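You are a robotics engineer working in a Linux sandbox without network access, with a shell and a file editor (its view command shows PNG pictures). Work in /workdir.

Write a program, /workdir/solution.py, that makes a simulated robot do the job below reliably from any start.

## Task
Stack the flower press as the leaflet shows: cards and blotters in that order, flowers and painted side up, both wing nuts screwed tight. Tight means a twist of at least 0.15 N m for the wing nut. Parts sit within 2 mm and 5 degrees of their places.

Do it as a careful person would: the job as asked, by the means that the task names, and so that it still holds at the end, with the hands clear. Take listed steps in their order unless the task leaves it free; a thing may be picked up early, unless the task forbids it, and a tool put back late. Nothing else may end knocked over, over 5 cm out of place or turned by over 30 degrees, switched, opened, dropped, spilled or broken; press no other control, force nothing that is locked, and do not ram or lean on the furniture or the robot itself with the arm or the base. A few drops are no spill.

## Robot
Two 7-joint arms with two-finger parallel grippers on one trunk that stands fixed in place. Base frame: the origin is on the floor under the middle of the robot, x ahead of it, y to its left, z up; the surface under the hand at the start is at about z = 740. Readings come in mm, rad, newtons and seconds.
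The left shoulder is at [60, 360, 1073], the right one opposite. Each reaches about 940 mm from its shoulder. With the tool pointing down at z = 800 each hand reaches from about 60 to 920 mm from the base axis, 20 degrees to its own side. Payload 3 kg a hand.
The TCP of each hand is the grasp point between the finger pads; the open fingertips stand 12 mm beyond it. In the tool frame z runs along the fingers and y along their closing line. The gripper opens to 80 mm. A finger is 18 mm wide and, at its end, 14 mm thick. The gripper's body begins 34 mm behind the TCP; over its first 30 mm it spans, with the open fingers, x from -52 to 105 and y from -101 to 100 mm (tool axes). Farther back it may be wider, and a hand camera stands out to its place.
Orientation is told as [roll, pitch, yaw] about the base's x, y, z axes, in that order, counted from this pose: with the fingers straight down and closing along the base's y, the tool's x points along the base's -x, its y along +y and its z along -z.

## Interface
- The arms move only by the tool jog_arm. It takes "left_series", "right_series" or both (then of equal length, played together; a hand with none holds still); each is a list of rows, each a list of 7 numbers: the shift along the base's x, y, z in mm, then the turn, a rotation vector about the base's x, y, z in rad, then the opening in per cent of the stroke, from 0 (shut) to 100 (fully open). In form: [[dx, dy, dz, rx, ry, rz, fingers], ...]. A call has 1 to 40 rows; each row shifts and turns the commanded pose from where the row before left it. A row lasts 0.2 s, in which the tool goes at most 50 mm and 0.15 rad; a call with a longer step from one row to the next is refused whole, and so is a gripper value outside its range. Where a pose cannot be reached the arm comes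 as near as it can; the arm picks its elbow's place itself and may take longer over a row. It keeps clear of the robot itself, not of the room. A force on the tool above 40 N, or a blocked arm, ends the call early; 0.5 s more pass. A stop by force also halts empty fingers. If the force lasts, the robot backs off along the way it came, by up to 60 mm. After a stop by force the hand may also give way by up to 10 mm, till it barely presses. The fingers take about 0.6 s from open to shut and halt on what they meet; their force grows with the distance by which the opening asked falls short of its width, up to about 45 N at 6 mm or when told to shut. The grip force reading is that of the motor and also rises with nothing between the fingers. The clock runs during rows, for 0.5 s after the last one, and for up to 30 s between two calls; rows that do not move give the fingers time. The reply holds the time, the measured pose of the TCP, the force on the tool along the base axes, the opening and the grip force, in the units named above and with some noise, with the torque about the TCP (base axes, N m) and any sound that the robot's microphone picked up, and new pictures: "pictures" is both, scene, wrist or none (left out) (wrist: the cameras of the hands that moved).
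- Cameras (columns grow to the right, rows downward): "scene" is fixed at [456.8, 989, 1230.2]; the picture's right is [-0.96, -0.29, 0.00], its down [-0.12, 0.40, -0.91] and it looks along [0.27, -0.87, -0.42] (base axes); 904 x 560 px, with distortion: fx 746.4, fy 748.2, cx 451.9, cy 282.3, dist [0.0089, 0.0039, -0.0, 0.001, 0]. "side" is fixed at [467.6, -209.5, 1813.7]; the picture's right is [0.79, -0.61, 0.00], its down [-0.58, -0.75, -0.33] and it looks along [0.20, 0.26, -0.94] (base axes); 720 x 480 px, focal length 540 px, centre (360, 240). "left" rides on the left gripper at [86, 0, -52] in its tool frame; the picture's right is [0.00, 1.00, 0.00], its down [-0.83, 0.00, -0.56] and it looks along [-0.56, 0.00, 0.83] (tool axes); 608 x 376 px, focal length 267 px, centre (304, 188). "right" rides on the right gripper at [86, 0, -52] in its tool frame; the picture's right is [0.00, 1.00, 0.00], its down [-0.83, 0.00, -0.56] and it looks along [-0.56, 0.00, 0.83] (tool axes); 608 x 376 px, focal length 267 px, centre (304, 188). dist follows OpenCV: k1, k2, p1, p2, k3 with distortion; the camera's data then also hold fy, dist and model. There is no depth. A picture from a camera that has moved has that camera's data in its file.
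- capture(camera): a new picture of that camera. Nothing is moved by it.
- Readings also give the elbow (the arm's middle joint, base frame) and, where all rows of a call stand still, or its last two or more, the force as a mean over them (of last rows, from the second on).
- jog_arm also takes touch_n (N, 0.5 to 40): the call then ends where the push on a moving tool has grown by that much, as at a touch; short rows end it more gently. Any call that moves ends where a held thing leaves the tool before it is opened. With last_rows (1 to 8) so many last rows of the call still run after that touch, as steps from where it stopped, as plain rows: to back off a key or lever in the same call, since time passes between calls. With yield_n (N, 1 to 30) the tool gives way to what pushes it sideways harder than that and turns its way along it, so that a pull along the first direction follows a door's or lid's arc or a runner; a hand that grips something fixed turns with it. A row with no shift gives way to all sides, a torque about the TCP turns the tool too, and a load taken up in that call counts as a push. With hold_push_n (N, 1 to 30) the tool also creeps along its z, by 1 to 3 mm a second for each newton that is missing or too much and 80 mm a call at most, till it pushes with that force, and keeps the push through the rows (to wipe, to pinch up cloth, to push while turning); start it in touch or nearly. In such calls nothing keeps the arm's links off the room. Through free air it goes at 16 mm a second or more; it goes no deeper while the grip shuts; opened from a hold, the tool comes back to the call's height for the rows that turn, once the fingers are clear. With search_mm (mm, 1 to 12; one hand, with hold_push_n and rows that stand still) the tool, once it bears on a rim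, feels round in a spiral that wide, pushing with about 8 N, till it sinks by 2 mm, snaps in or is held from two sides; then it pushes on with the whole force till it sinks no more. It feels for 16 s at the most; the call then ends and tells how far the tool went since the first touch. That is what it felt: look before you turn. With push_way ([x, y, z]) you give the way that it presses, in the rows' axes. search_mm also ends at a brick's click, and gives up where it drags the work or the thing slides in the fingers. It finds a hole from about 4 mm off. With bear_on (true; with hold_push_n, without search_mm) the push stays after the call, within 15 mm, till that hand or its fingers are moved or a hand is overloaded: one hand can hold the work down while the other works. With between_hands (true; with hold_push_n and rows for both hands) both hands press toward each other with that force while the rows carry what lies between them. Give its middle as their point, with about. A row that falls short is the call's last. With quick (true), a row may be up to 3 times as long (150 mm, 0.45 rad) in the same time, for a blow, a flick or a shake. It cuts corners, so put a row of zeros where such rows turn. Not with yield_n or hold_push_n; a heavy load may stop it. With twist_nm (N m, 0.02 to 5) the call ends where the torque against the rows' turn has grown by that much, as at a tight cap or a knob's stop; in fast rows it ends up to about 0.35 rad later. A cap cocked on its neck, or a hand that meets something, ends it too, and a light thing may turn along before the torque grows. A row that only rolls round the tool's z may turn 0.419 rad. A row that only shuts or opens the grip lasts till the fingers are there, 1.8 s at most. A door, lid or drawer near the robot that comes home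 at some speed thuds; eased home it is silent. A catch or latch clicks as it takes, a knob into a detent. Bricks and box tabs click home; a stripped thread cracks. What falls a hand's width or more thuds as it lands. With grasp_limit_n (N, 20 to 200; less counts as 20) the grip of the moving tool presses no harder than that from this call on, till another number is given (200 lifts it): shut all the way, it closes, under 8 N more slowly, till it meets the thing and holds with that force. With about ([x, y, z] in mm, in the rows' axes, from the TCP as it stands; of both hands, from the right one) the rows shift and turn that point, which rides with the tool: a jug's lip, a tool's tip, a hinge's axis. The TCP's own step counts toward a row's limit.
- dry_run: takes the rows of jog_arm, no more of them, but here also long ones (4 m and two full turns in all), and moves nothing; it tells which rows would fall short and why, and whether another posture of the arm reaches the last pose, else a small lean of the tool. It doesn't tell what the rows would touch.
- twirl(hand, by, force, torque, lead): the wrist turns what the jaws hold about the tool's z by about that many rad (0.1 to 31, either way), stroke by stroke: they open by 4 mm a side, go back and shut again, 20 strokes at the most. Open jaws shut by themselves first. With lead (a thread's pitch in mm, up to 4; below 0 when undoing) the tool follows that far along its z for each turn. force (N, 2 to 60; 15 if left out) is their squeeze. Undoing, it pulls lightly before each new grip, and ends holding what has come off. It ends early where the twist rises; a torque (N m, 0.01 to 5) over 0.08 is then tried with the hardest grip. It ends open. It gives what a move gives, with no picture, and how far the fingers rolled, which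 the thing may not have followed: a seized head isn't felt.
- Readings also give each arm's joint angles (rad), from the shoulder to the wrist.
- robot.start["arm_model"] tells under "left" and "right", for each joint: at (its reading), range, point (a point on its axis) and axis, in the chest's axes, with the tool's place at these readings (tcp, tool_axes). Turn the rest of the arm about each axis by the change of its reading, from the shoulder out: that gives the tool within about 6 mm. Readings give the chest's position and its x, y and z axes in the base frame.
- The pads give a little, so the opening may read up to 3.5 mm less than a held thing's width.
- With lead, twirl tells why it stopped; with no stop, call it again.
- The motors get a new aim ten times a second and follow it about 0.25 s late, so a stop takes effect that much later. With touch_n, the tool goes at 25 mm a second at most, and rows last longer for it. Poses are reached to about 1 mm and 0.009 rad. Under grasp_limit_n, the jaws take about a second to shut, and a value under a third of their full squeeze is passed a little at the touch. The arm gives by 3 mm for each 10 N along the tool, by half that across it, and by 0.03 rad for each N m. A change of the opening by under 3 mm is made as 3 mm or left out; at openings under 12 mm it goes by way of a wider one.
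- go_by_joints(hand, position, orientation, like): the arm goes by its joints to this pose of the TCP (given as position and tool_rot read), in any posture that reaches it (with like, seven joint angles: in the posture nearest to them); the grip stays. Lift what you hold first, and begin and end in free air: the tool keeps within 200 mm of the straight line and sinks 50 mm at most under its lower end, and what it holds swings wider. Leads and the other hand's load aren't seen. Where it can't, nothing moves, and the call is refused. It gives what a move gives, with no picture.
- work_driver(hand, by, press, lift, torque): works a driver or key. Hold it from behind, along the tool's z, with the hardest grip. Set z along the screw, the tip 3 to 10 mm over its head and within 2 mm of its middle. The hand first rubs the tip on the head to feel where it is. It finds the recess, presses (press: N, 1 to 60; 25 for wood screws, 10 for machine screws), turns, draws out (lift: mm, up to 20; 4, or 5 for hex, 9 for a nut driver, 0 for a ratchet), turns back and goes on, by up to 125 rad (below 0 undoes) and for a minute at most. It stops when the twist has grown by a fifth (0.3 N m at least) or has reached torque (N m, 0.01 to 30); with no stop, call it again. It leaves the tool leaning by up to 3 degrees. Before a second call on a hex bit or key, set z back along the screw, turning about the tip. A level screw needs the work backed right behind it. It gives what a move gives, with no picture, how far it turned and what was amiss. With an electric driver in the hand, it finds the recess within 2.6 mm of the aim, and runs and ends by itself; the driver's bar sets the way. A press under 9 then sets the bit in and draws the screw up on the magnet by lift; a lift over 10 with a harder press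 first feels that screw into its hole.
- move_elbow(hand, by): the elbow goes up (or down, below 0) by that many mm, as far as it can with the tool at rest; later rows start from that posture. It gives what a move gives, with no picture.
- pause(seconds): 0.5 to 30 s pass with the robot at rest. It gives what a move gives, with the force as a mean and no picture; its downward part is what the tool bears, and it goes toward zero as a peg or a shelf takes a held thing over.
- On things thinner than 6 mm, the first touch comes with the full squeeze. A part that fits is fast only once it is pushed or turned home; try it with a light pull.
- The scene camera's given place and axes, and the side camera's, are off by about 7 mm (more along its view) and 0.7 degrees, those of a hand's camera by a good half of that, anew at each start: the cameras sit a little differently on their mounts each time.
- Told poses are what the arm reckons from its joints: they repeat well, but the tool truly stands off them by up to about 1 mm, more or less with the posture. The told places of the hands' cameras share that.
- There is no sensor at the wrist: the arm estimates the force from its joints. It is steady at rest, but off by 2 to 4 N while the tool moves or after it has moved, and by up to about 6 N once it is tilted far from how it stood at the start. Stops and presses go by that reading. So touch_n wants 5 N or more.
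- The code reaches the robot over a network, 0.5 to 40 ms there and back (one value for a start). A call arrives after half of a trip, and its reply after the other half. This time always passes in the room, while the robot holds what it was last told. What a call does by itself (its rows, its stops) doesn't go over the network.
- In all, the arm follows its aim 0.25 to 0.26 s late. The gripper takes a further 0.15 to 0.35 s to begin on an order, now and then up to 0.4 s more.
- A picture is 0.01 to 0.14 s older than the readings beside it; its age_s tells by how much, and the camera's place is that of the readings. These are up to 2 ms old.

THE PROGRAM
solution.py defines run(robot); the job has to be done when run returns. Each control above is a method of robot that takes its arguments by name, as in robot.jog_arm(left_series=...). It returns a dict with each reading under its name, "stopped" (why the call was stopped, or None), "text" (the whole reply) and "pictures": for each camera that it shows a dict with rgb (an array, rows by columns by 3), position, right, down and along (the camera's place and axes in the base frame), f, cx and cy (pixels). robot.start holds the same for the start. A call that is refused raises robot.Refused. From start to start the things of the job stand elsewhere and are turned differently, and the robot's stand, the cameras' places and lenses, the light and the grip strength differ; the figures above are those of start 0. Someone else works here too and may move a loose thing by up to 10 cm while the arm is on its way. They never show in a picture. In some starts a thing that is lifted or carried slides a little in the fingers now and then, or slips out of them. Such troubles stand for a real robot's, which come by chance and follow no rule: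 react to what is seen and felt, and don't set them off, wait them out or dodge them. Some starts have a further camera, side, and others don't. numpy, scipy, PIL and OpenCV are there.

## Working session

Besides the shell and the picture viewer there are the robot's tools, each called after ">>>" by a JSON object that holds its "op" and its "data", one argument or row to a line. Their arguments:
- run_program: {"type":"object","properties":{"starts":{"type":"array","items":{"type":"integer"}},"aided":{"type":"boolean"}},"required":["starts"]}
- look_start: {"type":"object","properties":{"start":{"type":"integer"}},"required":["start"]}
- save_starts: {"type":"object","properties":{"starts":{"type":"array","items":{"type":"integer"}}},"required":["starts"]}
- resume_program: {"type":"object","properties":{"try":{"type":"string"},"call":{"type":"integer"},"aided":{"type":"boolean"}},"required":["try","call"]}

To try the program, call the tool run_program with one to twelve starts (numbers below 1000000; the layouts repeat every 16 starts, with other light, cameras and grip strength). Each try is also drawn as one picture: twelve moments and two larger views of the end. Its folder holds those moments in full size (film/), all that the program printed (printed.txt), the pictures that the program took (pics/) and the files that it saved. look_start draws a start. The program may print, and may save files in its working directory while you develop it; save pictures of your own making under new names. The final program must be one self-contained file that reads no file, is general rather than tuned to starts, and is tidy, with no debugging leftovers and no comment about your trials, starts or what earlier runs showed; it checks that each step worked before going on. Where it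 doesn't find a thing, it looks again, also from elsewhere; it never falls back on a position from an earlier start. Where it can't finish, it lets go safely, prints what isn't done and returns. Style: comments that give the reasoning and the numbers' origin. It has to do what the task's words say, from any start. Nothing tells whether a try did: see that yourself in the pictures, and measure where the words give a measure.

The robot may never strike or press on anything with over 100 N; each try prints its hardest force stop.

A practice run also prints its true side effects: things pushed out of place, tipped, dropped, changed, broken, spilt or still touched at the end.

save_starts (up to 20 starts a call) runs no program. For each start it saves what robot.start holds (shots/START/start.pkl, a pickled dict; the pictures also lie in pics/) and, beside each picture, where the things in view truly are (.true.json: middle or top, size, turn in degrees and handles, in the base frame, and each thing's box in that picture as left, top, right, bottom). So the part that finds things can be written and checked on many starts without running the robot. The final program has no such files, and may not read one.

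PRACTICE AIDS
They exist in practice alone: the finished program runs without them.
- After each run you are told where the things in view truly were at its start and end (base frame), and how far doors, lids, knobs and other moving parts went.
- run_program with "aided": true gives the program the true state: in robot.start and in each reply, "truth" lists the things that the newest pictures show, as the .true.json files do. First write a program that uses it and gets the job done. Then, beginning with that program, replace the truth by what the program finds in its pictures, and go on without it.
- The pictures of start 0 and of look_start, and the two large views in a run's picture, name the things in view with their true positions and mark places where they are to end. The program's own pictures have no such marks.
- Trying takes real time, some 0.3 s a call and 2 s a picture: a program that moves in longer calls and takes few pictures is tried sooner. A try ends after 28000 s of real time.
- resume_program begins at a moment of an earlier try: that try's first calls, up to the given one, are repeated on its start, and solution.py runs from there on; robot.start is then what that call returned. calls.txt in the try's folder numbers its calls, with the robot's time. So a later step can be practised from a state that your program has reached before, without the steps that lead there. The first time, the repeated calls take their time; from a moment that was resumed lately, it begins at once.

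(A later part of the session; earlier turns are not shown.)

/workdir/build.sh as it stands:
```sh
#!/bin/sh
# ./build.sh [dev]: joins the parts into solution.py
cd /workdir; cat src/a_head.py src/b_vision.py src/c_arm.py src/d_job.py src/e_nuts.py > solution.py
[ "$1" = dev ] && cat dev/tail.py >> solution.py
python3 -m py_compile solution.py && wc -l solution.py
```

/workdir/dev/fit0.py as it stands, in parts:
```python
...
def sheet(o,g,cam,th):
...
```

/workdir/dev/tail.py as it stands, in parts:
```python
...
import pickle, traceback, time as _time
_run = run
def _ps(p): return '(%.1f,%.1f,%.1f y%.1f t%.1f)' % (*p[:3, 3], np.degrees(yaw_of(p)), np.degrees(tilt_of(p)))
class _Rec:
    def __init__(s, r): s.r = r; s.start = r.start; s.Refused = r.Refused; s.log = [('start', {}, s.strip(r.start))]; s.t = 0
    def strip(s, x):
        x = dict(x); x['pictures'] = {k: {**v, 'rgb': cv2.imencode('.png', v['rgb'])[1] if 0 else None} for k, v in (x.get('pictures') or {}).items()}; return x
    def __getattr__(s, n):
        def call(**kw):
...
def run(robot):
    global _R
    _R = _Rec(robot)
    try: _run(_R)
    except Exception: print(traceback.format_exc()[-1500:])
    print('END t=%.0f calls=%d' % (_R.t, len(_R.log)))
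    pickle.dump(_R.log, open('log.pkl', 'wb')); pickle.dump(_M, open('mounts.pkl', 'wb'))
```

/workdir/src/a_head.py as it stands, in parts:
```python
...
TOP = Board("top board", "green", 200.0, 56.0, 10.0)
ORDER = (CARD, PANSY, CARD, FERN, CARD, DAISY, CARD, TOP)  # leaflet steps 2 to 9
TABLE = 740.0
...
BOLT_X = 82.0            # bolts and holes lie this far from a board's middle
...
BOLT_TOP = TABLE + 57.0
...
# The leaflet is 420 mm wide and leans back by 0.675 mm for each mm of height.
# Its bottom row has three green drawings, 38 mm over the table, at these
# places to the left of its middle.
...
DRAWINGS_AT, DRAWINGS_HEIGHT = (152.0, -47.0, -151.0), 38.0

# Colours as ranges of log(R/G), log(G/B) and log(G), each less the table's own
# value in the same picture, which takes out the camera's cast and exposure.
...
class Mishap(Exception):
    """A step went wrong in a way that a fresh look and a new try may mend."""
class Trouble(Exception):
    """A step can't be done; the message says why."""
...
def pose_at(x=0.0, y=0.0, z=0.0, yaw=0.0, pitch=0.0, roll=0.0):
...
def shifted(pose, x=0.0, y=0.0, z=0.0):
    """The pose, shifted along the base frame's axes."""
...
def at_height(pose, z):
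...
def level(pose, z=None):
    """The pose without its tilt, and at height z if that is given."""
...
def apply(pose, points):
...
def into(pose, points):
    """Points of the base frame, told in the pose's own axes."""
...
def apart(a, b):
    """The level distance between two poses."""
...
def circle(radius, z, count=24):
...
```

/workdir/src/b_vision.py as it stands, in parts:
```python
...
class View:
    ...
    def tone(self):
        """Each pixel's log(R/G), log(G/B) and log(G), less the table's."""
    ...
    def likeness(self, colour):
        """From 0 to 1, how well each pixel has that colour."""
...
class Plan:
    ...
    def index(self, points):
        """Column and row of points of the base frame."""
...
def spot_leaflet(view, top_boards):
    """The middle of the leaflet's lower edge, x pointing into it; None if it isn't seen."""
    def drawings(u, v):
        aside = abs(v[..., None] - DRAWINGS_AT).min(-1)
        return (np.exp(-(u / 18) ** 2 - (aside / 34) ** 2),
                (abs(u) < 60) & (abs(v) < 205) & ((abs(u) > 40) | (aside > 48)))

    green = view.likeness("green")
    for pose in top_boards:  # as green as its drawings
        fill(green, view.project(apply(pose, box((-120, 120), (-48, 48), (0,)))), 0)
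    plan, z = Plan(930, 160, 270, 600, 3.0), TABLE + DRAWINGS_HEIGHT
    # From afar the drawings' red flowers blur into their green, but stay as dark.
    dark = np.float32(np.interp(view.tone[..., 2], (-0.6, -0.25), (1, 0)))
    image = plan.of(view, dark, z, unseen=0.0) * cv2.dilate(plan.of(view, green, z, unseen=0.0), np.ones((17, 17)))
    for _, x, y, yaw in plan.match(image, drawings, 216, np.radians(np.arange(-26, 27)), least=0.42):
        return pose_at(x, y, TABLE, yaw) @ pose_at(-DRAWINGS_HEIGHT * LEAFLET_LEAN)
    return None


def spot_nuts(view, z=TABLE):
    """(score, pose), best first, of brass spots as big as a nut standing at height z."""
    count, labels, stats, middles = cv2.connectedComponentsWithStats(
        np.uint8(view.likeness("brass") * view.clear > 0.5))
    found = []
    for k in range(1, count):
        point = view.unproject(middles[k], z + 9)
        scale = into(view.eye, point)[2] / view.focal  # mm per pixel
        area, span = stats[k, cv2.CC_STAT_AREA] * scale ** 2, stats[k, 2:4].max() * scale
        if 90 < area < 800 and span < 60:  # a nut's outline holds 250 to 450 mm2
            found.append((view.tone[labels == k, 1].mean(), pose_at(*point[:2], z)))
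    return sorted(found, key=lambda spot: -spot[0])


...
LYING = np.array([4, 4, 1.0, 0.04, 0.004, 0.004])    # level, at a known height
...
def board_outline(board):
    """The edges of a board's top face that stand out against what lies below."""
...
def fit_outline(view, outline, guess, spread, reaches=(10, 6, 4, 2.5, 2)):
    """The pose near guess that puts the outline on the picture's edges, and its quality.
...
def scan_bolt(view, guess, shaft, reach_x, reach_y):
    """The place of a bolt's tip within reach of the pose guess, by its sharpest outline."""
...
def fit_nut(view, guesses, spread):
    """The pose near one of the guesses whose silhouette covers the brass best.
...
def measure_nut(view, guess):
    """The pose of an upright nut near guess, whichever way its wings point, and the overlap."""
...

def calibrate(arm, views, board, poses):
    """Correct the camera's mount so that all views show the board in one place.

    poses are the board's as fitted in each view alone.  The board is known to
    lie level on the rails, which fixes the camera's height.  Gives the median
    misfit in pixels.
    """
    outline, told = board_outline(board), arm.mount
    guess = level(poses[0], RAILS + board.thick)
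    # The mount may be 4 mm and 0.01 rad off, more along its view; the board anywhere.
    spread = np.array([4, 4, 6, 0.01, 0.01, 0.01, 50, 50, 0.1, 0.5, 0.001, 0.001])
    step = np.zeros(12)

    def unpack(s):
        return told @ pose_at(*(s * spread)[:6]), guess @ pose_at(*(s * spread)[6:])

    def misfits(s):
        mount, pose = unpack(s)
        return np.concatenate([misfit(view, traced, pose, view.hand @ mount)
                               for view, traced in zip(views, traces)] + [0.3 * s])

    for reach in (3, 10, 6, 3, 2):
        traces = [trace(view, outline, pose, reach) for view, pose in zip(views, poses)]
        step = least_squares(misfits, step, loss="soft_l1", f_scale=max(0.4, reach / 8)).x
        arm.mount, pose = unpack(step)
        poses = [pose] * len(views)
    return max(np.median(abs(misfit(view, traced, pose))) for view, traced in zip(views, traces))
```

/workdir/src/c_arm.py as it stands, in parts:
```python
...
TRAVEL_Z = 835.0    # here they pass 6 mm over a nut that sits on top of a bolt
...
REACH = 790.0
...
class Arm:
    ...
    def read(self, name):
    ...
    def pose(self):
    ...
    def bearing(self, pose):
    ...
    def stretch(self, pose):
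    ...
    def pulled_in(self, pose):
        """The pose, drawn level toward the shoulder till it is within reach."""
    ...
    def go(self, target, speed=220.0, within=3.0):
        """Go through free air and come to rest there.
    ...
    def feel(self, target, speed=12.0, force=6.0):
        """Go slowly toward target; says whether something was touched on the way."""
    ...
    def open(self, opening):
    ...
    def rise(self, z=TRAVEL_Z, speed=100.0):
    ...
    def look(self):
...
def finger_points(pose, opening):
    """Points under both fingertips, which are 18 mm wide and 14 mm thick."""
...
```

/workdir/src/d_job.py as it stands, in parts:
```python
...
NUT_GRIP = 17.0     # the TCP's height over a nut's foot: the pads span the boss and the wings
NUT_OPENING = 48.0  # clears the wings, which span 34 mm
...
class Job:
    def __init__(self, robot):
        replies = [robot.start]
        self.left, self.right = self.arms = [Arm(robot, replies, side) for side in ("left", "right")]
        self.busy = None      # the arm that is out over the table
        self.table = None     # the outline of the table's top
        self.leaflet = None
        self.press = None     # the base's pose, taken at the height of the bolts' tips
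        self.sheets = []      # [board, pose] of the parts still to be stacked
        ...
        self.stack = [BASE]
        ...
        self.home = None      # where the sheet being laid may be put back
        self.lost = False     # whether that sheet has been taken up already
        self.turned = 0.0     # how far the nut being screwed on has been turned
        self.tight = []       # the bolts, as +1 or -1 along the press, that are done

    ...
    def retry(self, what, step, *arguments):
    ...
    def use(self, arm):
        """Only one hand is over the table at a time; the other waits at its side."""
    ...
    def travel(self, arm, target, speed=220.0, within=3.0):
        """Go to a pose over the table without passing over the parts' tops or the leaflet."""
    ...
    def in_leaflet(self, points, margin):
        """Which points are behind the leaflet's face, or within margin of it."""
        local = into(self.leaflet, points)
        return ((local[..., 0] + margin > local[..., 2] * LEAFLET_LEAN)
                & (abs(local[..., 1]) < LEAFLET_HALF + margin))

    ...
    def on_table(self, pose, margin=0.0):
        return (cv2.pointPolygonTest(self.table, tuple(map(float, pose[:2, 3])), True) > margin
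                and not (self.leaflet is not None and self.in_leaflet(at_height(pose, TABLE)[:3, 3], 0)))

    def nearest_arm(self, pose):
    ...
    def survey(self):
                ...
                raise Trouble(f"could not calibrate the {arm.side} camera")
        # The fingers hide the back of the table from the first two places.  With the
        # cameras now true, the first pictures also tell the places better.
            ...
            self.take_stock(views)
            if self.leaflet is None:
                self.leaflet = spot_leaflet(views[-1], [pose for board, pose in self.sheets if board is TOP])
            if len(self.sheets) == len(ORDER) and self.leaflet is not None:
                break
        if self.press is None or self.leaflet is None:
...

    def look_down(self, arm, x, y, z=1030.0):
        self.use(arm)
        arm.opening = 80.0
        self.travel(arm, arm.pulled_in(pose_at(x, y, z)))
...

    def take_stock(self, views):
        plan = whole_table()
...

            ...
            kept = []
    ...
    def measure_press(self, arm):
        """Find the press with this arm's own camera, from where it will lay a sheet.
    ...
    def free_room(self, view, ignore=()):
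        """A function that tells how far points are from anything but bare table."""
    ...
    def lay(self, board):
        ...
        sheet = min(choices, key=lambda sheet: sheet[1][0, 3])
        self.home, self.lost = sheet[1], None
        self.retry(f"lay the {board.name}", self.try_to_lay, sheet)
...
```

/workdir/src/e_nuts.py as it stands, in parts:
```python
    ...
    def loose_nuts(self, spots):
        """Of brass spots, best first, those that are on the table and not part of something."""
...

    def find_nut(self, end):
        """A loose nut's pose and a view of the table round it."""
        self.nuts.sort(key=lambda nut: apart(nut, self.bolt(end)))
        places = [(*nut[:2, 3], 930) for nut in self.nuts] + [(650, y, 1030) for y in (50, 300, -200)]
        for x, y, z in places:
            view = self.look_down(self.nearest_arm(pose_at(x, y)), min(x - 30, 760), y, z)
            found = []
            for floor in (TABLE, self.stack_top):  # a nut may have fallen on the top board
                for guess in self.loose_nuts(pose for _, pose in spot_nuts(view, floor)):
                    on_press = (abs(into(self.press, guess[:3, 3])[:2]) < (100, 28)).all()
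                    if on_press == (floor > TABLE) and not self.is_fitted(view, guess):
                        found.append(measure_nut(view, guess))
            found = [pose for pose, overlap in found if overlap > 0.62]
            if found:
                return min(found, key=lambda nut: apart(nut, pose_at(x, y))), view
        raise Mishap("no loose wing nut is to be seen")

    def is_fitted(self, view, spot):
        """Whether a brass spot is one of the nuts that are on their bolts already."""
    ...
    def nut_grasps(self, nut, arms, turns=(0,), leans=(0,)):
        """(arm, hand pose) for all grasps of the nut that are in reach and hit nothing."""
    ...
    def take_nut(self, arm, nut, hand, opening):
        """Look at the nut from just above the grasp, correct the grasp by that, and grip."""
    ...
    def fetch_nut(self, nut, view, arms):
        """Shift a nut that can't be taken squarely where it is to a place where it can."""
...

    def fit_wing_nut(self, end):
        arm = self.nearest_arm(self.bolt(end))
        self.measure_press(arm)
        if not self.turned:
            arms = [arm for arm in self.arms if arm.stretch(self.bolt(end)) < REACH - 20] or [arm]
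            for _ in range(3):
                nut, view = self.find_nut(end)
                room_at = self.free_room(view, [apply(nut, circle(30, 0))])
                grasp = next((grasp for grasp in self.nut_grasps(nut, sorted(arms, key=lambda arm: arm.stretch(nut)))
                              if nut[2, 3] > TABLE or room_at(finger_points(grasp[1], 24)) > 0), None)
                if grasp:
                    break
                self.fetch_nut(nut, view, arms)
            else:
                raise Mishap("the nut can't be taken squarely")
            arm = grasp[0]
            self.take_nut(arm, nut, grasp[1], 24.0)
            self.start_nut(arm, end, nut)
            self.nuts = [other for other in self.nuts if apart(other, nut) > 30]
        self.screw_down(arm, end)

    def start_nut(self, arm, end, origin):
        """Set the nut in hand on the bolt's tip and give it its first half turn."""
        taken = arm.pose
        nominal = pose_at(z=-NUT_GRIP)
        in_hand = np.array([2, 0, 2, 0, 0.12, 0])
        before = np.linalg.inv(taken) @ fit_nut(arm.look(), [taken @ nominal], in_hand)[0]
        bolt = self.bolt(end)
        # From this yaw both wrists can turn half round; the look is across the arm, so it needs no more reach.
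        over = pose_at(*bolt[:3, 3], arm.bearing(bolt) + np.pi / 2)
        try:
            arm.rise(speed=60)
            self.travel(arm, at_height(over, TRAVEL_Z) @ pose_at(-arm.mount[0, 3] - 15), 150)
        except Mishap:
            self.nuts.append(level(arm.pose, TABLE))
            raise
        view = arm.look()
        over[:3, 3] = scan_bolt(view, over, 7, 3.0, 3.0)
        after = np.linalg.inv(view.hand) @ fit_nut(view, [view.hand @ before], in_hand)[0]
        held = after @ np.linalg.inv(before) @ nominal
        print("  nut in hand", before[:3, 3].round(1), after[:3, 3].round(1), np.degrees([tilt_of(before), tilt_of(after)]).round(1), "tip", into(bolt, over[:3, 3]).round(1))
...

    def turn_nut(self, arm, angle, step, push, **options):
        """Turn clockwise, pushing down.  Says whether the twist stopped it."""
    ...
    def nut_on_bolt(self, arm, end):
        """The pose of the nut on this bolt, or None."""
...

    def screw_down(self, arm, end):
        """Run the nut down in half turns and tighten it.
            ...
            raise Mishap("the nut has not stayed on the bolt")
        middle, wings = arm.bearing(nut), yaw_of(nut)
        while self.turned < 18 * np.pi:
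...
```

```bash
cd /workdir && python3 - <<'EOF'
s=open('src/a_head.py').read()
old=s[s.index("# Its bottom row has three green"):s.index("# Colours as ranges")]
new='''# Its bottom row has three green drawings about 38 mm over the table; seen from
# the front in that plane, they lie so far back and to the left of its middle.
LEAFLET_HALF, LEAFLET_LEAN = 210.0, 0.675
DRAWINGS_HEIGHT, DRAWINGS = 38.0, ((43.0, 152.0), (33.0, -47.0), (30.0, -151.0))

'''
open('src/a_head.py','w').write(s.replace(old,new))
s=open('src/b_vision.py').read()
old=s[s.index("        aside = abs(v[..., None] - DRAWINGS_AT)"):s.index("    green = view.likeness(\"green\")\n    for pose in top_boards")]
new='''        out = np.min([np.hypot((u - back) / 18, (v - left) / 34) for back, left in DRAWINGS], axis=0)
        return np.exp(-out ** 2), (abs(u - 35) < 55) & (abs(v) < 205) & (out > 1.8)

'''
s=s.replace(old,new).replace("np.arange(-26, 27)), least=0.42)","np.arange(-26, 27)), least=0.5)").replace("216, np.radians","225, np.radians")
s=s.replace("return pose_at(x, y, TABLE, yaw) @ pose_at(-DRAWINGS_HEIGHT * LEAFLET_LEAN)","return pose_at(x, y, TABLE, yaw)")
s=s.replace("""            found.append((view.tone[labels == k, 1].mean(), pose_at(*point[:2], z)))
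    return sorted(found, key=lambda spot: -spot[0])""","""            found.append((view.tone[labels == k, 1].mean(), pose_at(*point[:2], z)))
    # Wood in the shade comes up to a yellowness of 1.1 or so; the nuts have 1.25 to 2.2.
    return sorted((spot for spot in found if spot[0] > 1.15), key=lambda spot: -spot[0])""")
open('src/b_vision.py','w').write(s)

s=open('src/d_job.py').read()
old=s[s.index("        # The fingers hide the back of the table"):s.index("    def take_stock")]
new='''        # The fingers hide the back of the table from the first two places, so the hand
        # now leans forward.  With the cameras true, the first pictures tell more, too.
        for x, y, lean in ((700, 120, 0.3), (700, 330, 0.3), (660, -100, 0.3), (450, 100, 0), (450, 480, 0)):
            views.append(self.look_down(self.nearest_arm(pose_at(x, y + 20)), x, y, lean=lean))
            self.take_stock(views)
            if self.leaflet is None:
                self.leaflet = spot_leaflet(views[-1], [pose for board, pose in self.sheets if board is TOP])
            if len(self.sheets) == len(ORDER) and self.leaflet is not None:
                break
        if self.press is None:
            raise Trouble("could not find the base")
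        spots = sorted((spot for view in views for spot in spot_nuts(view)), key=lambda spot: -spot[0])
        self.nuts = self.loose_nuts(pose for _, pose in spots)[:2]

    def look_down(self, arm, x, y, z=1030.0, lean=0.0):
        self.use(arm)
        arm.opening = 80.0
        self.travel(arm, arm.pulled_in(pose_at(x, y, z, pitch=-lean)))
        return arm.look()

'''
s=s.replace(old,new)
s=s.replace('''        local = into(self.leaflet, points)
        return ((local''','''        if self.leaflet is None:
            return np.zeros(np.shape(points)[:-1], bool)
        local = into(self.leaflet, points)
        return ((local''')
s=s.replace("and not (self.leaflet is not None and self.in_leaflet(at_height(pose, TABLE)[:3, 3], 0)))","and not self.in_leaflet(at_height(pose, TABLE)[:3, 3], 0))")
s=s.replace("            self.turned = 0.0\n            self.retry(\"screw","            self.turned, self.lost = 0.0, False\n            self.retry(\"screw")
s=s.replace("# whether that sheet has been taken up already","# whether the part being fitted has been in the hand already")
s=s.replace("self.home, self.lost = sheet[1], None","self.home, self.lost = sheet[1], False")
open('src/d_job.py','w').write(s)

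s=open('src/e_nuts.py').read()
old=s[s.index("    def find_nut"):s.index("    def is_fitted")]
new='''    def find_nut(self, end):
        """A loose nut's pose and a view of the table round it."""
        self.nuts.sort(key=lambda nut: apart(nut, self.bolt(end)))
        places = [(*nut[:2, 3], 930) for nut in self.nuts] + [(650, y, 1030) for y in (50, 300, -200)]
        for x, y, z in places:
            view = self.look_down(self.nearest_arm(pose_at(x, y)), min(x + 20, 760), y, z)
            found = []
            for floor in (TABLE, self.stack_top):  # a nut may have fallen on the top board
                for guess in self.loose_nuts(pose for _, pose in spot_nuts(view, floor)):
                    on_press = (abs(into(self.press, guess[:3, 3])[:2]) < (100, 28)).all()
                    if on_press == (floor > TABLE) and not self.is_fitted(view, guess):
                        found.append(measure_nut(view, guess))
            found = [pose for pose, overlap in found if overlap > 0.66]
            if found:
                return min(found, key=lambda nut: apart(nut, pose_at(x, y))), view
        raise Mishap("no loose wing nut is to be seen")

'''
s=s.replace(old,new)
old=s[s.index("    def fit_wing_nut"):s.index("    def turn_nut")]
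new='''    def fit_wing_nut(self, end):
        arm = self.nearest_arm(self.bolt(end))
        self.measure_press(arm)
        nut = self.nut_on_bolt(arm, end) if self.lost else None
        if nut is None:
            self.turned = 0.0
            arm = self.bring_nut(end)
            nut = self.nut_on_bolt(arm, end)
        if nut is None:
            raise Mishap("the nut has not stayed on the bolt")
        self.screw_down(arm, nut)

    def bring_nut(self, end):
        """Take a loose nut and start it on the bolt.  Gives the arm that did it."""
        bolt = self.bolt(end)
        arms = [arm for arm in self.arms if arm.stretch(bolt) < REACH - 20] or [self.nearest_arm(bolt)]
        for _ in range(3):
            nut, view = self.find_nut(end)
            room_at = self.free_room(view, [apply(nut, circle(30, 0))])
            grasps = self.nut_grasps(nut, sorted(arms, key=lambda arm: arm.stretch(nut)))
            arm, hand = next(((arm, hand) for arm, hand in grasps
                              if nut[2, 3] > TABLE or room_at(finger_points(hand, 24)) > 0), (None, None))
            if arm is not None:
                break
            self.fetch_nut(nut, view, arms)
        else:
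            raise Mishap("the nut can't be taken squarely")
        self.take_nut(arm, nut, hand, 24.0)
        taken, self.lost = arm.pose, True
        self.nuts = [other for other in self.nuts if apart(other, nut) > 30]
        try:
            self.start_nut(arm, end)
        except Mishap:
            if arm.opening == 0 and arm.width > 2:  # still in hand: back to where it stood
                self.travel(arm, at_height(taken, TRAVEL_Z), 150)
                arm.go(shifted(taken, z=12), 80)
                arm.feel(taken)
                arm.open(NUT_OPENING)
            self.nuts.append(level(arm.pose, TABLE))
            raise
        return arm

    def start_nut(self, arm, end):
        """Set the nut in hand on the bolt's tip and give it its first half turn."""
        nominal = pose_at(z=-NUT_GRIP)
        before = measure_held_nut(arm.look(), nominal)
        # From this yaw both wrists can turn half round; the look is across the arm, so it needs no more reach.
        over = pose_at(*self.bolt(end)[:3, 3], arm.bearing(self.bolt(end)) + np.pi / 2)
        arm.rise(speed=60)
        self.travel(arm, at_height(over, TRAVEL_Z) @ pose_at(-arm.mount[0, 3] - 22), 150)
        view = arm.look()
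        top, quality = fit_outline(view, board_outline(TOP), at_height(self.press, self.stack_top), LYING)
        if quality < 0.55 or apart(top, self.press) > 6:
            raise Mishap("the press is not where it was")
        hole = level(top, BOLT_TOP) @ pose_at(end * BOLT_X)
        tip = scan_bolt(view, hole, 7, 1.0, 1.0)
        over[:3, 3] = (hole[:3, 3] + tip) / 2
        after = measure_held_nut(view, before)
        held = after @ np.linalg.inv(before) @ nominal
        print("  nut in hand", _ps(before), _ps(after), _ps(held), "top q%.2f" % quality, "hole", into(self.bolt(end), hole[:3, 3]).round(1), "tip", into(self.bolt(end), tip).round(1))
        held = nominal
        # The jaws centre the nut sideways, so it is likelier to be off along the wings.
        for x, y in ((0, 0), (1.4, 0), (-1.4, 0), (0, 1.3), (0, -1.3), (2.8, 0), (-2.8, 0),
                     (1.4, 1.3), (1.4, -1.3), (-1.4, 1.3), (-1.4, -1.3)):
            hand = over @ pose_at(x, y) @ np.linalg.inv(held)
            arm.go(shifted(hand, z=6), 60, within=0.3)
            arm.feel(shifted(arm.pose, z=-12.5), speed=6, force=5)
            print("  nut try", x, y, "sunk %.1f" % (hand[2, 3] - arm.pose[2, 3]))
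            if hand[2, 3] - arm.pose[2, 3] > 2.4:  # the bore takes the tip 4 mm deep; a miss stays on top
                break
        else:
            raise Mishap("the nut doesn't go on the bolt")
        self.turn_nut(arm, np.pi, 0.2, push=6)
        arm.open(NUT_OPENING)

'''
s=s.replace(old,new)
old=s[s.index("        self.use(arm)\n        nut = self.nut_on_bolt(arm, end)"):s.index("        middle, wings = arm.bearing(nut)")]
s=s.replace(old,"").replace("def screw_down(self, arm, end):","def screw_down(self, arm, nut):")
open('src/e_nuts.py','w').write(s)

s=open('src/b_vision.py').read()
s=s.replace('''def calibrate(arm''','''def measure_held_nut(view, held):
    """A nut's pose in the hand.  It can slide down, tip and spin between the pads."""
    guesses = [view.hand @ held @ pose_at(z=z, yaw=yaw) for z in (0, -3, -6) for yaw in (-0.25, 0, 0.25)]
    return np.linalg.inv(view.hand) @ fit_nut(view, guesses, np.array([0, 0, 2, 0.2, 0.12, 0]))[0]


def calibrate(arm''')
open('src/b_vision.py','w').write(s)

s=open('dev/tail.py').read()
s=s.replace("_run = run\n","""_run = run
import builtins
_T = []
def print(*a):
    line = ' '.join(map(str, a)); _T.append(line)
    if not line.startswith(('[', '  ')): builtins.print(line[:400] if 'Traceback' not in line and 'File' not in line else line)
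""")
s=s.replace("    pickle.dump(_R.log","    open('trace.txt', 'w').write('\\n'.join(_T) + '\\n')\n    pickle.dump(_R.log")
open('dev/tail.py','w').write(s)
EOF
./build.sh dev; cd dev; python3 t_leaf.py | grep -v False
```

```text
1531 solution.py
1 left [0.52, 0.27, 0.23] (944.3,19.3,740.0 y-7.0 t0.0) []
3 left [0.7, 0.29, 0.28] (1037.6,70.6,740.0 y-5.0 t0.0) []
4 left [0.63, 0.29, 0.25] (1090.8,208.0,740.0 y-9.0 t0.0) []
5 left [0.69, 0.3, 0.27] (1007.8,228.3,740.0 y-4.0 t0.0) []
6 left [0.64, 0.27, 0.27] (1032.0,212.7,740.0 y1.0 t0.0) []
7 left [0.54, 0.3, 0.28] (964.8,256.0,740.0 y-9.0 t0.0) [([959.0, 254.0, 873.0], -98.0)]
9 left [0.61, 0.29, 0.22] (986.3,103.3,740.0 y-7.0 t0.0) []
10 left [0.7, 0.29, 0.29] (1034.5,92.0,740.0 y6.0 t0.0) []
12 left [0.54, 0.29, 0.28] (977.5,362.0,740.0 y6.0 t0.0) []
15 left [0.69, 0.29, 0.29] (980.9,24.0,740.0 y3.0 t0.0) []
```

>>> {"op": "run_program", "data": {
  "starts": [0,3,4,7,12,5],
  "aided": true
}}

```text
start 0: the program ran to its end; ended at 913 s after 541 calls; force stops 0; side effects: none; picture: runs/015_start0/film.png
truly, at the start (base frame, mm): press base middle [632.0, 134.0, 768.0], turned -67.0 degrees; press card middle [595.0, 379.0, 756.0], turned -79.0 degrees; pansy blotter middle [713.0, -140.0, 755.0], turned -84.0 degrees; press card middle [679.0, 398.0, 756.0], turned -78.0 degrees; fern blotter middle [541.0, -152.0, 755.0], turned -85.0 degrees; press card middle [763.0, 416.0, 756.0], turned -77.0 degrees; daisy blotter middle [627.0, -146.0, 755.0], turned -87.0 degrees; press card middle [847.0, 435.0, 756.0], turned -76.0 degrees; top board middle [799.0, -134.0, 759.0], turned -86.0 degrees; wing nut middle [737.0, 39.0, 750.0], turned 9.0 degrees; wing nut middle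 [788.0, 105.0, 750.0], turned -30.0 degrees; drying rest middle [670.0, -143.0, 747.0], turned -86.0 degrees; drying rest middle [721.0, 407.0, 747.0], turned -77.0 degrees
truly, at the end (base frame, mm): press base middle [728.0, 98.0, 768.0], turned 67.0 degrees; press card middle [729.0, 98.0, 754.0], turned 66.0 degrees; pansy blotter middle [729.0, 98.0, 757.0], turned 67.0 degrees; press card middle [729.0, 99.0, 761.0], turned 67.0 degrees; fern blotter middle [729.0, 98.0, 764.0], turned 67.0 degrees; press card middle [729.0, 98.0, 768.0], turned 67.0 degrees; daisy blotter middle [729.0, 98.0, 771.0], turned 67.0 degrees; press card middle [729.0, 98.0, 775.0], turned 67.0 degrees; top board middle [729.0, 98.0, 782.0], turned 67.0 degrees; wing nut middle [761.0, 173.0, 797.0], turned 105.0 degrees; wing nut middle [696.0, 23.0, 797.0], turned 171.0 degrees; drying rest middle [721.0, 407.0, 747.0], turned -77.0 degrees
Trying again to screw a wing nut on: the fingers missed the nut's boss.
The press is stacked and both wing nuts are tight.
END t=913 calls=542

start 3: the program ran to its end; ended at 409 s after 239 calls; force stops 0; side effects: none; picture: runs/015_start3/film.png
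truly, at the start (base frame, mm): press base middle [686.0, 160.0, 768.0], turned 11.0 degrees; press card middle [548.0, 383.0, 756.0], turned -80.0 degrees; pansy blotter middle [725.0, -198.0, 755.0], turned -83.0 degrees; press card middle [632.0, 399.0, 756.0], turned -79.0 degrees; fern blotter middle [554.0, -214.0, 755.0], turned -84.0 degrees; press card middle [717.0, 416.0, 756.0], turned -78.0 degrees; daisy blotter middle [639.0, -206.0, 755.0], turned -86.0 degrees; press card middle [801.0, 433.0, 756.0], turned -77.0 degrees; top board middle [811.0, -190.0, 759.0], turned -85.0 degrees; wing nut middle [692.0, 39.0, 750.0], turned 98.0 degrees; wing nut middle [530.0, 159.0, 750.0], turned -83.0 degrees; drying rest middle [682.0, -202.0, 747.0], turned -85.0 degrees; drying rest middle [675.0, 408.0, 747.0], turned -79.0 degrees
truly, at the end (base frame, mm): press base middle [645.0, 119.0, 768.0], turned 11.0 degrees; press card middle [646.0, 119.0, 754.0], turned 11.0 degrees; pansy blotter middle [724.0, -197.0, 755.0], turned -83.0 degrees; press card middle [632.0, 399.0, 756.0], turned -79.0 degrees; fern blotter middle [554.0, -214.0, 755.0], turned -84.0 degrees; press card middle [717.0, 416.0, 756.0], turned -78.0 degrees; daisy blotter middle [639.0, -206.0, 755.0], turned -86.0 degrees; press card middle [801.0, 433.0, 756.0], turned -77.0 degrees; top board middle [811.0, -190.0, 759.0], turned -85.0 degrees; wing nut middle [692.0, 39.0, 750.0], turned 98.0 degrees; wing nut middle [530.0, 159.0, 750.0], turned -83.0 degrees; drying rest middle [675.0, 408.0, 747.0], turned -79.0 degrees; drying rest middle [682.0, -202.0, 747.0], turned -85.0 degrees
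Trying again to lay the pansy blotter: the press is not to be seen.
Trying again to lay the pansy blotter: the right arm can't get there.
Trying again to lay the pansy blotter: the right arm can't get there.
Trying again to lay the pansy blotter: the right arm can't get there.
Trying again to lay the pansy blotter: the right arm can't get there.
Trying again to lay the pansy blotter: the right arm can't get there.
Trying again to lay the pansy blotter: the right arm can't get there.
Stopped: could not lay the pansy blotter.  Not done: pansy blotter, card, fern blotter, card, daisy blotter, card, top board, wing nut, wing nut.
END t=409 calls=240

start 4: the program ran to its end; ended at 371 s after 235 calls; force stops 0; side effects: none; picture: runs/015_start4/film.png
truly, at the start (base frame, mm): press base middle [703.0, 131.0, 768.0], turned -69.0 degrees; press card middle [633.0, 431.0, 756.0], turned -103.0 degrees; pansy blotter middle [812.0, -190.0, 755.0], turned -99.0 degrees; press card middle [718.0, 414.0, 756.0], turned -102.0 degrees; fern blotter middle [643.0, -158.0, 755.0], turned -100.0 degrees; press card middle [802.0, 398.0, 756.0], turned -101.0 degrees; daisy blotter middle [727.0, -174.0, 755.0], turned -102.0 degrees; press card middle [886.0, 381.0, 756.0], turned -100.0 degrees; top board middle [896.0, -207.0, 759.0], turned -101.0 degrees; wing nut middle [573.0, 117.0, 750.0], turned -22.0 degrees; wing nut middle [662.0, -11.0, 750.0], turned 54.0 degrees; drying rest middle [769.0, -182.0, 747.0], turned -101.0 degrees; drying rest middle [760.0, 406.0, 747.0], turned -101.0 degrees
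truly, at the end (base frame, mm): press base middle [643.0, 121.0, 768.0], turned -68.0 degrees; press card middle [643.0, 121.0, 754.0], turned -68.0 degrees; pansy blotter middle [643.0, 121.0, 757.0], turned -68.0 degrees; press card middle [643.0, 120.0, 761.0], turned -68.0 degrees; fern blotter middle [644.0, 121.0, 764.0], turned -68.0 degrees; press card middle [643.0, 121.0, 768.0], turned -68.0 degrees; daisy blotter middle [642.0, 121.0, 771.0], turned -68.0 degrees; press card middle [643.0, 121.0, 775.0], turned -68.0 degrees; top board middle [896.0, -207.0, 759.0], turned -101.0 degrees; wing nut middle [573.0, 117.0, 750.0], turned -22.0 degrees; wing nut middle [662.0, -11.0, 750.0], turned 54.0 degrees; drying rest middle [760.0, 406.0, 747.0], turned -101.0 degrees
Trying again to lay the card: the card doesn't lie flat on the stack.
Trying again to lay the card: the fingers missed the card.
Stopped: the top board is out of reach.  Not done: top board, wing nut, wing nut.
END t=371 calls=236

start 7: the program ran to its end; ended at 269 s after 175 calls; force stops 0; side effects: none; picture: runs/015_start7/film.png
truly, at the start (base frame, mm): press base middle [608.0, 223.0, 768.0], turned 6.0 degrees; press card middle [504.0, 424.0, 756.0], turned -90.0 degrees; pansy blotter middle [680.0, -115.0, 755.0], turned -84.0 degrees; press card middle [590.0, 426.0, 756.0], turned -89.0 degrees; fern blotter middle [509.0, -129.0, 755.0], turned -84.0 degrees; press card middle [676.0, 428.0, 756.0], turned -88.0 degrees; daisy blotter middle [594.0, -122.0, 755.0], turned -86.0 degrees; press card middle [762.0, 430.0, 756.0], turned -87.0 degrees; top board middle [766.0, -107.0, 759.0], turned -85.0 degrees; wing nut middle [728.0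, 72.0, 750.0], turned -61.0 degrees; wing nut middle [763.0, 183.0, 750.0], turned 42.0 degrees; drying rest middle [637.0, -118.0, 747.0], turned -85.0 degrees; drying rest middle [633.0, 427.0, 747.0], turned -89.0 degrees; leaflet middle [959.0, 254.0, 873.0], turned -98.0 degrees
truly, at the end (base frame, mm): press base middle [578.0, 190.0, 768.0], turned 7.0 degrees; press card middle [578.0, 190.0, 754.0], turned 7.0 degrees; pansy blotter middle [680.0, -115.0, 755.0], turned -84.0 degrees; press card middle [578.0, 190.0, 758.0], turned 7.0 degrees; fern blotter middle [509.0, -129.0, 755.0], turned -84.0 degrees; press card middle [676.0, 428.0, 756.0], turned -88.0 degrees; daisy blotter middle [594.0, -122.0, 755.0], turned -86.0 degrees; press card middle [762.0, 430.0, 756.0], turned -87.0 degrees; top board middle [766.0, -107.0, 759.0], turned -85.0 degrees; wing nut middle [728.0, 72.0, 750.0], turned -61.0 degrees; wing nut middle [763.0, 183.0, 750.0], turned 42.0 degrees; drying rest middle [633.0, 427.0, 747.0], turned -89.0 degrees
Trying again to lay the card: the card doesn't lie flat on the stack.
Trying again to lay the card: the card doesn't lie flat on the stack.
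Trying again to lay the card: it slipped out of the fingers.
Trying again to lay the card: the fingers missed the card.
Trying again to lay the card: the fingers missed the card.
Trying again to lay the card: the card doesn't lie flat on the stack.
Trying again to lay the card: the fingers missed the card.
Stopped: could not lay the card.  Not done: card, pansy blotter, card, fern blotter, card, daisy blotter, card, top board, wing nut, wing nut.
END t=268 calls=176

start 12: the program ran to its end; ended at 581 s after 360 calls; force stops 0; side effects: none; picture: runs/015_start12/film.png
truly, at the start (base frame, mm): press base middle [637.0, 174.0, 768.0], turned -178.0 degrees; press card middle [524.0, 579.0, 756.0], turned -84.0 degrees; pansy blotter middle [689.0, 10.0, 755.0], turned -82.0 degrees; press card middle [609.0, 590.0, 756.0], turned -83.0 degrees; fern blotter middle [518.0, -9.0, 755.0], turned -83.0 degrees; press card middle [695.0, 601.0, 756.0], turned -82.0 degrees; daisy blotter middle [604.0, 0.0, 755.0], turned -85.0 degrees; press card middle [780.0, 612.0, 756.0], turned -81.0 degrees; top board middle [775.0, 20.0, 759.0], turned -84.0 degrees; wing nut middle [652.0, 345.0, 750.0], turned -54.0 degrees; wing nut middle [893.0, 97.0, 750.0], turned -33.0 degrees; drying rest middle [647.0, 5.0, 747.0], turned -84.0 degrees
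truly, at the end (base frame, mm): press base middle [607.0, 164.0, 768.0], turned -178.0 degrees; press card middle [607.0, 165.0, 754.0], turned 2.0 degrees; pansy blotter middle [607.0, 164.0, 757.0], turned -178.0 degrees; press card middle [606.0, 164.0, 761.0], turned 2.0 degrees; fern blotter middle [607.0, 165.0, 764.0], turned -178.0 degrees; press card middle [606.0, 165.0, 767.0], turned 2.0 degrees; daisy blotter middle [607.0, 165.0, 771.0], turned -178.0 degrees; press card middle [606.0, 164.0, 774.0], turned 2.0 degrees; top board middle [606.0, 165.0, 781.0], turned 2.0 degrees; wing nut middle [709.0, 287.0, 750.0], turned 49.0 degrees; wing nut middle [893.0, 97.0, 750.0], turned -33.0 degrees; drying rest middle [652.0, 596.0, 747.0], turned -83.0 degrees
Trying again to lay the fern blotter: it slipped out of the fingers.
Trying again to screw a wing nut on: it slipped out of the fingers.
Trying again to screw a wing nut on: the nut is not where it was.
Trying again to screw a wing nut on: the nut is not where it was.
Trying again to screw a wing nut on: the nut is not where it was.
Trying again to screw a wing nut on: the nut is not where it was.
Trying again to screw a wing nut on: the nut is not where it was.
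Trying again to screw a wing nut on: the nut is not where it was.
Stopped: could not screw a wing nut on.  Not done: wing nut, wing nut.
END t=581 calls=361

start 5: the program ran to its end; ended at 526 s after 435 calls; force stops 0; side effects: none; picture: runs/015_start5/film.png
truly, at the start (base frame, mm): press base middle [627.0, 141.0, 768.0], turned 84.0 degrees; press card middle [538.0, 493.0, 756.0], turned -94.0 degrees; pansy blotter middle [783.0, -108.0, 755.0], turned -98.0 degrees; press card middle [624.0, 490.0, 756.0], turned -93.0 degrees; fern blotter middle [613.0, -80.0, 755.0], turned -99.0 degrees; press card middle [710.0, 487.0, 756.0], turned -92.0 degrees; daisy blotter middle [698.0, -94.0, 755.0], turned -101.0 degrees; press card middle [796.0, 483.0, 756.0], turned -91.0 degrees; top board middle [868.0, -123.0, 759.0], turned -100.0 degrees; wing nut middle [840.0, 58.0, 750.0], turned -98.0 degrees; wing nut middle [718.0, 176.0, 750.0], turned 120.0 degrees; drying rest middle [667.0, 488.0, 747.0], turned -92.0 degrees; drying rest middle [740.0, -101.0, 747.0], turned -100.0 degrees
truly, at the end (base frame, mm): press base middle [628.0, 141.0, 768.0], turned 84.0 degrees; press card middle [539.0, 491.0, 756.0], turned -94.0 degrees; pansy blotter middle [783.0, -108.0, 755.0], turned -98.0 degrees; press card middle [624.0, 490.0, 756.0], turned -93.0 degrees; fern blotter middle [613.0, -80.0, 755.0], turned -99.0 degrees; press card middle [710.0, 487.0, 756.0], turned -92.0 degrees; daisy blotter middle [698.0, -94.0, 755.0], turned -101.0 degrees; press card middle [796.0, 483.0, 756.0], turned -91.0 degrees; top board middle [868.0, -123.0, 759.0], turned -100.0 degrees; wing nut middle [840.0, 58.0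, 750.0], turned -98.0 degrees; wing nut middle [718.0, 176.0, 750.0], turned 120.0 degrees; drying rest middle [667.0, 488.0, 747.0], turned -92.0 degrees
Trying again to lay the card: its holes don't go over the bolts.
Trying again to lay the card: its holes don't go over the bolts.
Trying again to lay the card: its holes don't go over the bolts.
Trying again to lay the card: its holes don't go over the bolts.
Trying again to lay the card: its holes don't go over the bolts.
Trying again to lay the card: its holes don't go over the bolts.
Trying again to lay the card: its holes don't go over the bolts.
Stopped: could not lay the card.  Not done: card, pansy blotter, card, fern blotter, card, daisy blotter, card, top board, wing nut, wing nut.
END t=526 calls=436
```

```bash
cd /workdir; grep -n -A200 "measure_nut" runs/015_start0/trace.txt | cut -c1-170 | head -120; head -8 runs/015_start0/trace.txt
```

```text
54:[232 t371] measure_nut (788.4,104.1,740.0 y-26.8 t0.0) q0.73
55:[232 t371] measure_nut (736.2,38.2,740.0 y-172.8 t0.0) q0.72
56-  nut in hand (0.0,0.0,-16.6 y-1.4 t4.6) (0.1,-0.0,-18.2 y33.3 t9.0) (0.1,-0.1,-18.6 y34.6 t13.5) top q0.79 hole [ 0.7 -0.6  0. ] tip [ 0. -0.  0.]
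57-  nut try 0 0 sunk 4.5
58:[255 t403] measure_nut (600.3,208.9,791.9 y-107.0 t0.0) q0.82
59-  on bolt [ 0.2  0.1 -5.1] 0.82 turned 1.0
60-  stroke 1.99 twist 0.04 [600.5 208.6 808.1]
61-  stroke 2.99 twist 0.03 [600.5 209.3 808. ]
62-  stroke 3.99 twist -0.02 [600.2 209.  807.5]
63-  stroke 4.99 twist 0.02 [600.6 209.  806. ]
64-  stroke 5.99 twist -0.03 [600.4 209.  806.6]
65-  stroke 6.99 twist -0.15 [601.1 208.9 802.8]
66-  stroke 7.99 twist 0.03 [601.3 208.8 805.2]
67-  stroke 8.99 twist -0.01 [600.  208.2 805.4]
68-    9.13 tw 0.09 F [-8.2, 5.0, 24.3] z 804.9 w 11.0 False
69-    9.28 tw 0.01 F [-11.7, 3.9, 23.9] z 804.4 w 11.0 False
70-    9.42 tw 0.00 F [-9.5, 6.4, 27.3] z 804.3 w 11.0 False
71-    9.56 tw -0.04 F [-9.3, 4.7, 24.9] z 804.1 w 11.0 False
72-    9.70 tw 0.07 F [-7.3, 5.6, 26.6] z 804.0 w 11.0 False
73-    9.85 tw -0.03 F [-9.8, 6.1, 27.8] z 804.0 w 11.0 False
74-    9.99 tw -0.08 F [-8.3, 6.5, 27.0] z 803.9 w 11.0 False
75-  stroke 9.99 twist -0.10 [602.4 208.6 804. ]
76-    10.13 tw 0.17 F [-5.7, 1.7, 25.3] z 804.7 w 10.6 False
77-    10.27 tw -0.01 F [-4.4, 1.5, 23.6] z 804.5 w 10.6 False
78-    10.42 tw -0.02 F [-6.2, 1.4, 25.2] z 804.4 w 10.6 False
79-    10.56 tw 0.04 F [-5.5, 0.1, 27.1] z 804.2 w 10.6 False
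80-    10.70 tw 0.03 F [-7.4, -2.3, 27.4] z 804.0 w 10.6 False
81-    10.85 tw 0.00 F [-6.6, -0.5, 26.8] z 803.9 w 10.6 False
82-    10.99 tw -0.04 F [-7.7, -1.0, 28.1] z 803.7 w 10.6 False
83-  stroke 10.99 twist -0.07 [602.4 208.2 803.7]
84-    11.13 tw 0.11 F [-12.6, 3.3, 26.2] z 804.1 w 10.6 False
85-    11.27 tw -0.08 F [-12.3, 2.4, 25.4] z 804.1 w 10.6 False
86-    11.42 tw 0.02 F [-10.5, 6.6, 27.2] z 803.9 w 10.6 False
87-    11.56 tw 0.04 F [-10.7, 5.0, 25.7] z 803.8 w 10.6 False
88-    11.70 tw 0.24 F [-7.7, 4.0, 24.9] z 803.7 w 10.6 False
89-  stroke 11.70 twist 0.01 [600.4 211.  803.6]
90-    11.84 tw 0.22 F [-10.4, 4.3, 27.9] z 802.9 w 10.6 False
91-    11.98 tw 0.43 F [-11.2, 3.3, 26.4] z 802.8 w 10.6 False
92-  stroke 11.98 twist 0.38 [601.3 209.7 803.1]
93-[353 t587] measure_board top board (594.1,127.9,670.8 y-97.0 t2.0) q0.16
94-[357 t594] measure_board top board (677.2,199.1,788.3 y-7.0 t1.2) q0.72
95-[359 t597] measure_board top board (683.3,198.4,787.2 y-7.1 t0.5) q0.88
96-[361 t600] measure_board top board (681.2,198.6,787.5 y-7.0 t0.4) q0.87
97-[363 t601] measure_board top board (681.4,198.6,787.4 y-6.9 t0.5) q0.88
98-[363 t601] locate_bolts left (682.6,199.0,797.0 y-7.0 t0.0) off [[-80.7, 0.7], [83.3, 0.4]]
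99:[365 t603] measure_nut (736.9,38.3,740.0 y6.9 t0.0) q0.72
100-  nut in hand (0.0,0.0,-16.7 y-1.3 t1.0) (0.0,-0.0,-18.7 y0.5 t14.2) (-0.0,-0.0,-19.0 y1.7 t15.3) top q0.78 hole [-0.8 -1.1  0. ] tip [-0.2 -0.5  0. ]
101-  nut try 0 0 sunk 0.5
102-  nut try 1.4 0 sunk -0.1
103-  nut try -1.4 0 sunk 0.1
104-  nut try 0 1.3 sunk 3.8
105:[403 t653] measure_nut (762.6,189.7,791.9 y-104.3 t0.0) q0.83
106-  on bolt [ 1.5 -0.6 -5.1] 0.83 turned 1.0
107-  stroke 2.00 twist -0.01 [763.6 190.4 808.5]
108-  stroke 3.00 twist -0.01 [764.  190.5 807.6]
109-  stroke 4.00 twist 0.03 [763.4 190.1 805.2]
110-  stroke 5.00 twist 0.02 [763.6 189.4 806.7]
111-  stroke 6.00 twist 0.06 [762.3 189.3 804. ]
112-  stroke 7.00 twist 0.00 [762.8 188.7 806.3]
113-  stroke 8.00 twist -0.01 [762.8 189.1 805.4]
114-  stroke 8.99 twist 0.03 [762.6 188.4 804.3]
115-    9.13 tw 0.22 F [-9.2, 1.8, 26.3] z 804.9 w 11.0 False
116-    9.28 tw -0.04 F [-8.7, 2.0, 23.8] z 804.6 w 11.0 False
117-    9.42 tw 0.09 F [-8.7, 3.2, 25.9] z 804.4 w 11.0 False
118-    9.56 tw 0.08 F [-6.7, 1.5, 25.4] z 804.2 w 11.0 False
119-    9.70 tw 0.10 F [-8.8, 1.1, 28.0] z 804.1 w 11.0 False
120-    9.85 tw 0.20 F [-5.0, 0.5, 24.9] z 804.0 w 11.0 False
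121-    9.99 tw 0.19 F [-10.1, -0.4, 26.5] z 803.9 w 11.0 False
122-  stroke 9.99 twist 0.08 [764.9 188.9 804.1]
123-Trying again to screw a wing nut on: the fingers missed the nut's boss.
124-[471 t792] measure_board top board (682.1,160.4,801.1 y9.6 t14.8) q0.58
125-[475 t798] measure_board top board (680.2,156.2,789.0 y12.1 t10.0) q0.71
126-[479 t806] measure_board top board (680.9,155.2,786.8 y12.0 t3.8) q0.81
127-[481 t809] measure_board top board (680.1,154.9,787.1 y12.0 t4.0) q0.79
128-[483 t812] measure_board top board (679.9,153.5,807.0 y16.7 t26.4) q0.69
129-[487 t818] measure_board top board (673.9,153.0,787.4 y12.0 t0.4) q0.76
130-[489 t821] measure_board top board (681.7,154.6,786.6 y12.0 t0.6) q0.81
131-[491 t824] measure_board top board (679.7,155.8,789.6 y12.1 t10.9) q0.79
132-[491 t824] locate_bolts left (678.5,155.4,797.0 y12.0 t0.0) off [[-83.2, -1.4], [80.8, -1.6]]
133:[493 t830] measure_nut (758.9,171.9,787.4 y-102.7 t0.0) q0.84
134-  on bolt [-0.   0.6 -9.6] 0.84 turned 10.0
135-    10.12 tw 0.11 F [-8.6, 4.3, 26.9] z 803.9 w 11.0 False
136-    10.25 tw 0.10 F [-10.8, 4.7, 26.2] z 803.8 w 11.0 False
137-    10.37 tw 0.00 F [-9.7, 3.7, 24.3] z 803.8 w 11.0 False
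138-    10.50 tw 0.04 F [-8.0, 3.5, 27.4] z 803.7 w 11.0 False
139-    10.63 tw 0.10 F [-7.6, 4.1, 25.6] z 803.7 w 11.0 False
140-    10.75 tw 0.07 F [-3.8, 4.8, 27.1] z 803.7 w 11.0 False
141-    10.88 tw -0.14 F [-5.0, 1.8, 26.1] z 803.6 w 11.0 False
142-    11.01 tw 0.10 F [-2.1, 2.7, 26.9] z 803.5 w 11.0 False
143-  stroke 11.01 twist -0.03 [761.4 172.2 803.6]
144-    11.15 tw 0.08 F [-9.9, 2.8, 24.5] z 804.0 w 10.6 False
145-    11.29 tw 0.09 F [-11.0, 5.6, 25.9] z 803.9 w 10.6 False
146-    11.43 tw -0.01 F [-11.2, 4.2, 24.5] z 804.0 w 10.6 False
147-    11.58 tw 0.02 F [-6.8, 4.6, 26.6] z 803.9 w 10.6 False
148-    11.72 tw -0.04 F [-7.2, 8.0, 26.2] z 803.5 w 10.6 False
149-    11.86 tw -0.02 F [-3.3, 7.1, 25.8] z 803.4 w 10.6 False
150-    12.00 tw 0.19 F [-2.5, 3.7, 26.1] z 803.4 w 10.6 False
151-  stroke 12.00 twist 0.21 [762.6 172.2 803.6]
152-    12.15 tw 0.03 F [-7.9, 5.3, 23.7] z 803.4 w 11.0 False
153-    12.29 tw 0.16 F [-10.2, 5.6, 26.7] z 803.3 w 11.0 False
154-    12.43 tw -0.03 F [-6.0, 3.7, 27.3] z 803.2 w 11.0 False
155-    12.58 tw -0.02 F [-6.3, 3.0, 26.5] z 803.0 w 11.0 False
156-    12.72 tw 0.03 F [-2.0, 2.5, 26.4] z 803.2 w 10.6 False
157-    12.83 tw -0.07 F [-3.5, 2.0, 4.7] z 803.3 w 10.6 True
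158-  stroke 12.83 twist -0.12 [760.8 170.  803.3]
159-    12.91 tw 0.16 F [-8.8, 2.0, 23.8] z 803.8 w 10.6 False
160-    12.96 tw 0.20 F [-0.7, -0.4, 1.0] z 803.5 w 10.6 True
161-  stroke 12.96 twist 0.34 [760.7 172.7 802.7]
162-The press is stacked and both wing nuts are tight.
163-END t=913 calls=542
[16 t26] calibrate left 0.18 [-89.2  -3.4  50.4]
[28 t46] calibrate right 0.26 [-84.6   1.   55.8]
[31 t55] survey press (625.0,139.0,797.0 y111.0 t0.0) leaflet (957.0,31.0,740.0 y1.0 t0.0) sheets 8 nuts [[733.0, 35.0], [786.0, 102.0]]
[33 t70] measure_board base (632.2,132.2,751.4 y-67.4 t0.2) q0.90
[35 t72] measure_board base (632.4,131.7,751.4 y-67.4 t0.3) q0.94
[35 t72] locate_bolts left (631.9,132.8,797.0 y-67.4 t0.0) off [[-83.4, -0.1], [80.6, -0.0]]
[37 t74] choose_site False
[39 t77] measure_board base (632.0,132.5,751.6 y-67.5 t0.2) q0.92
```

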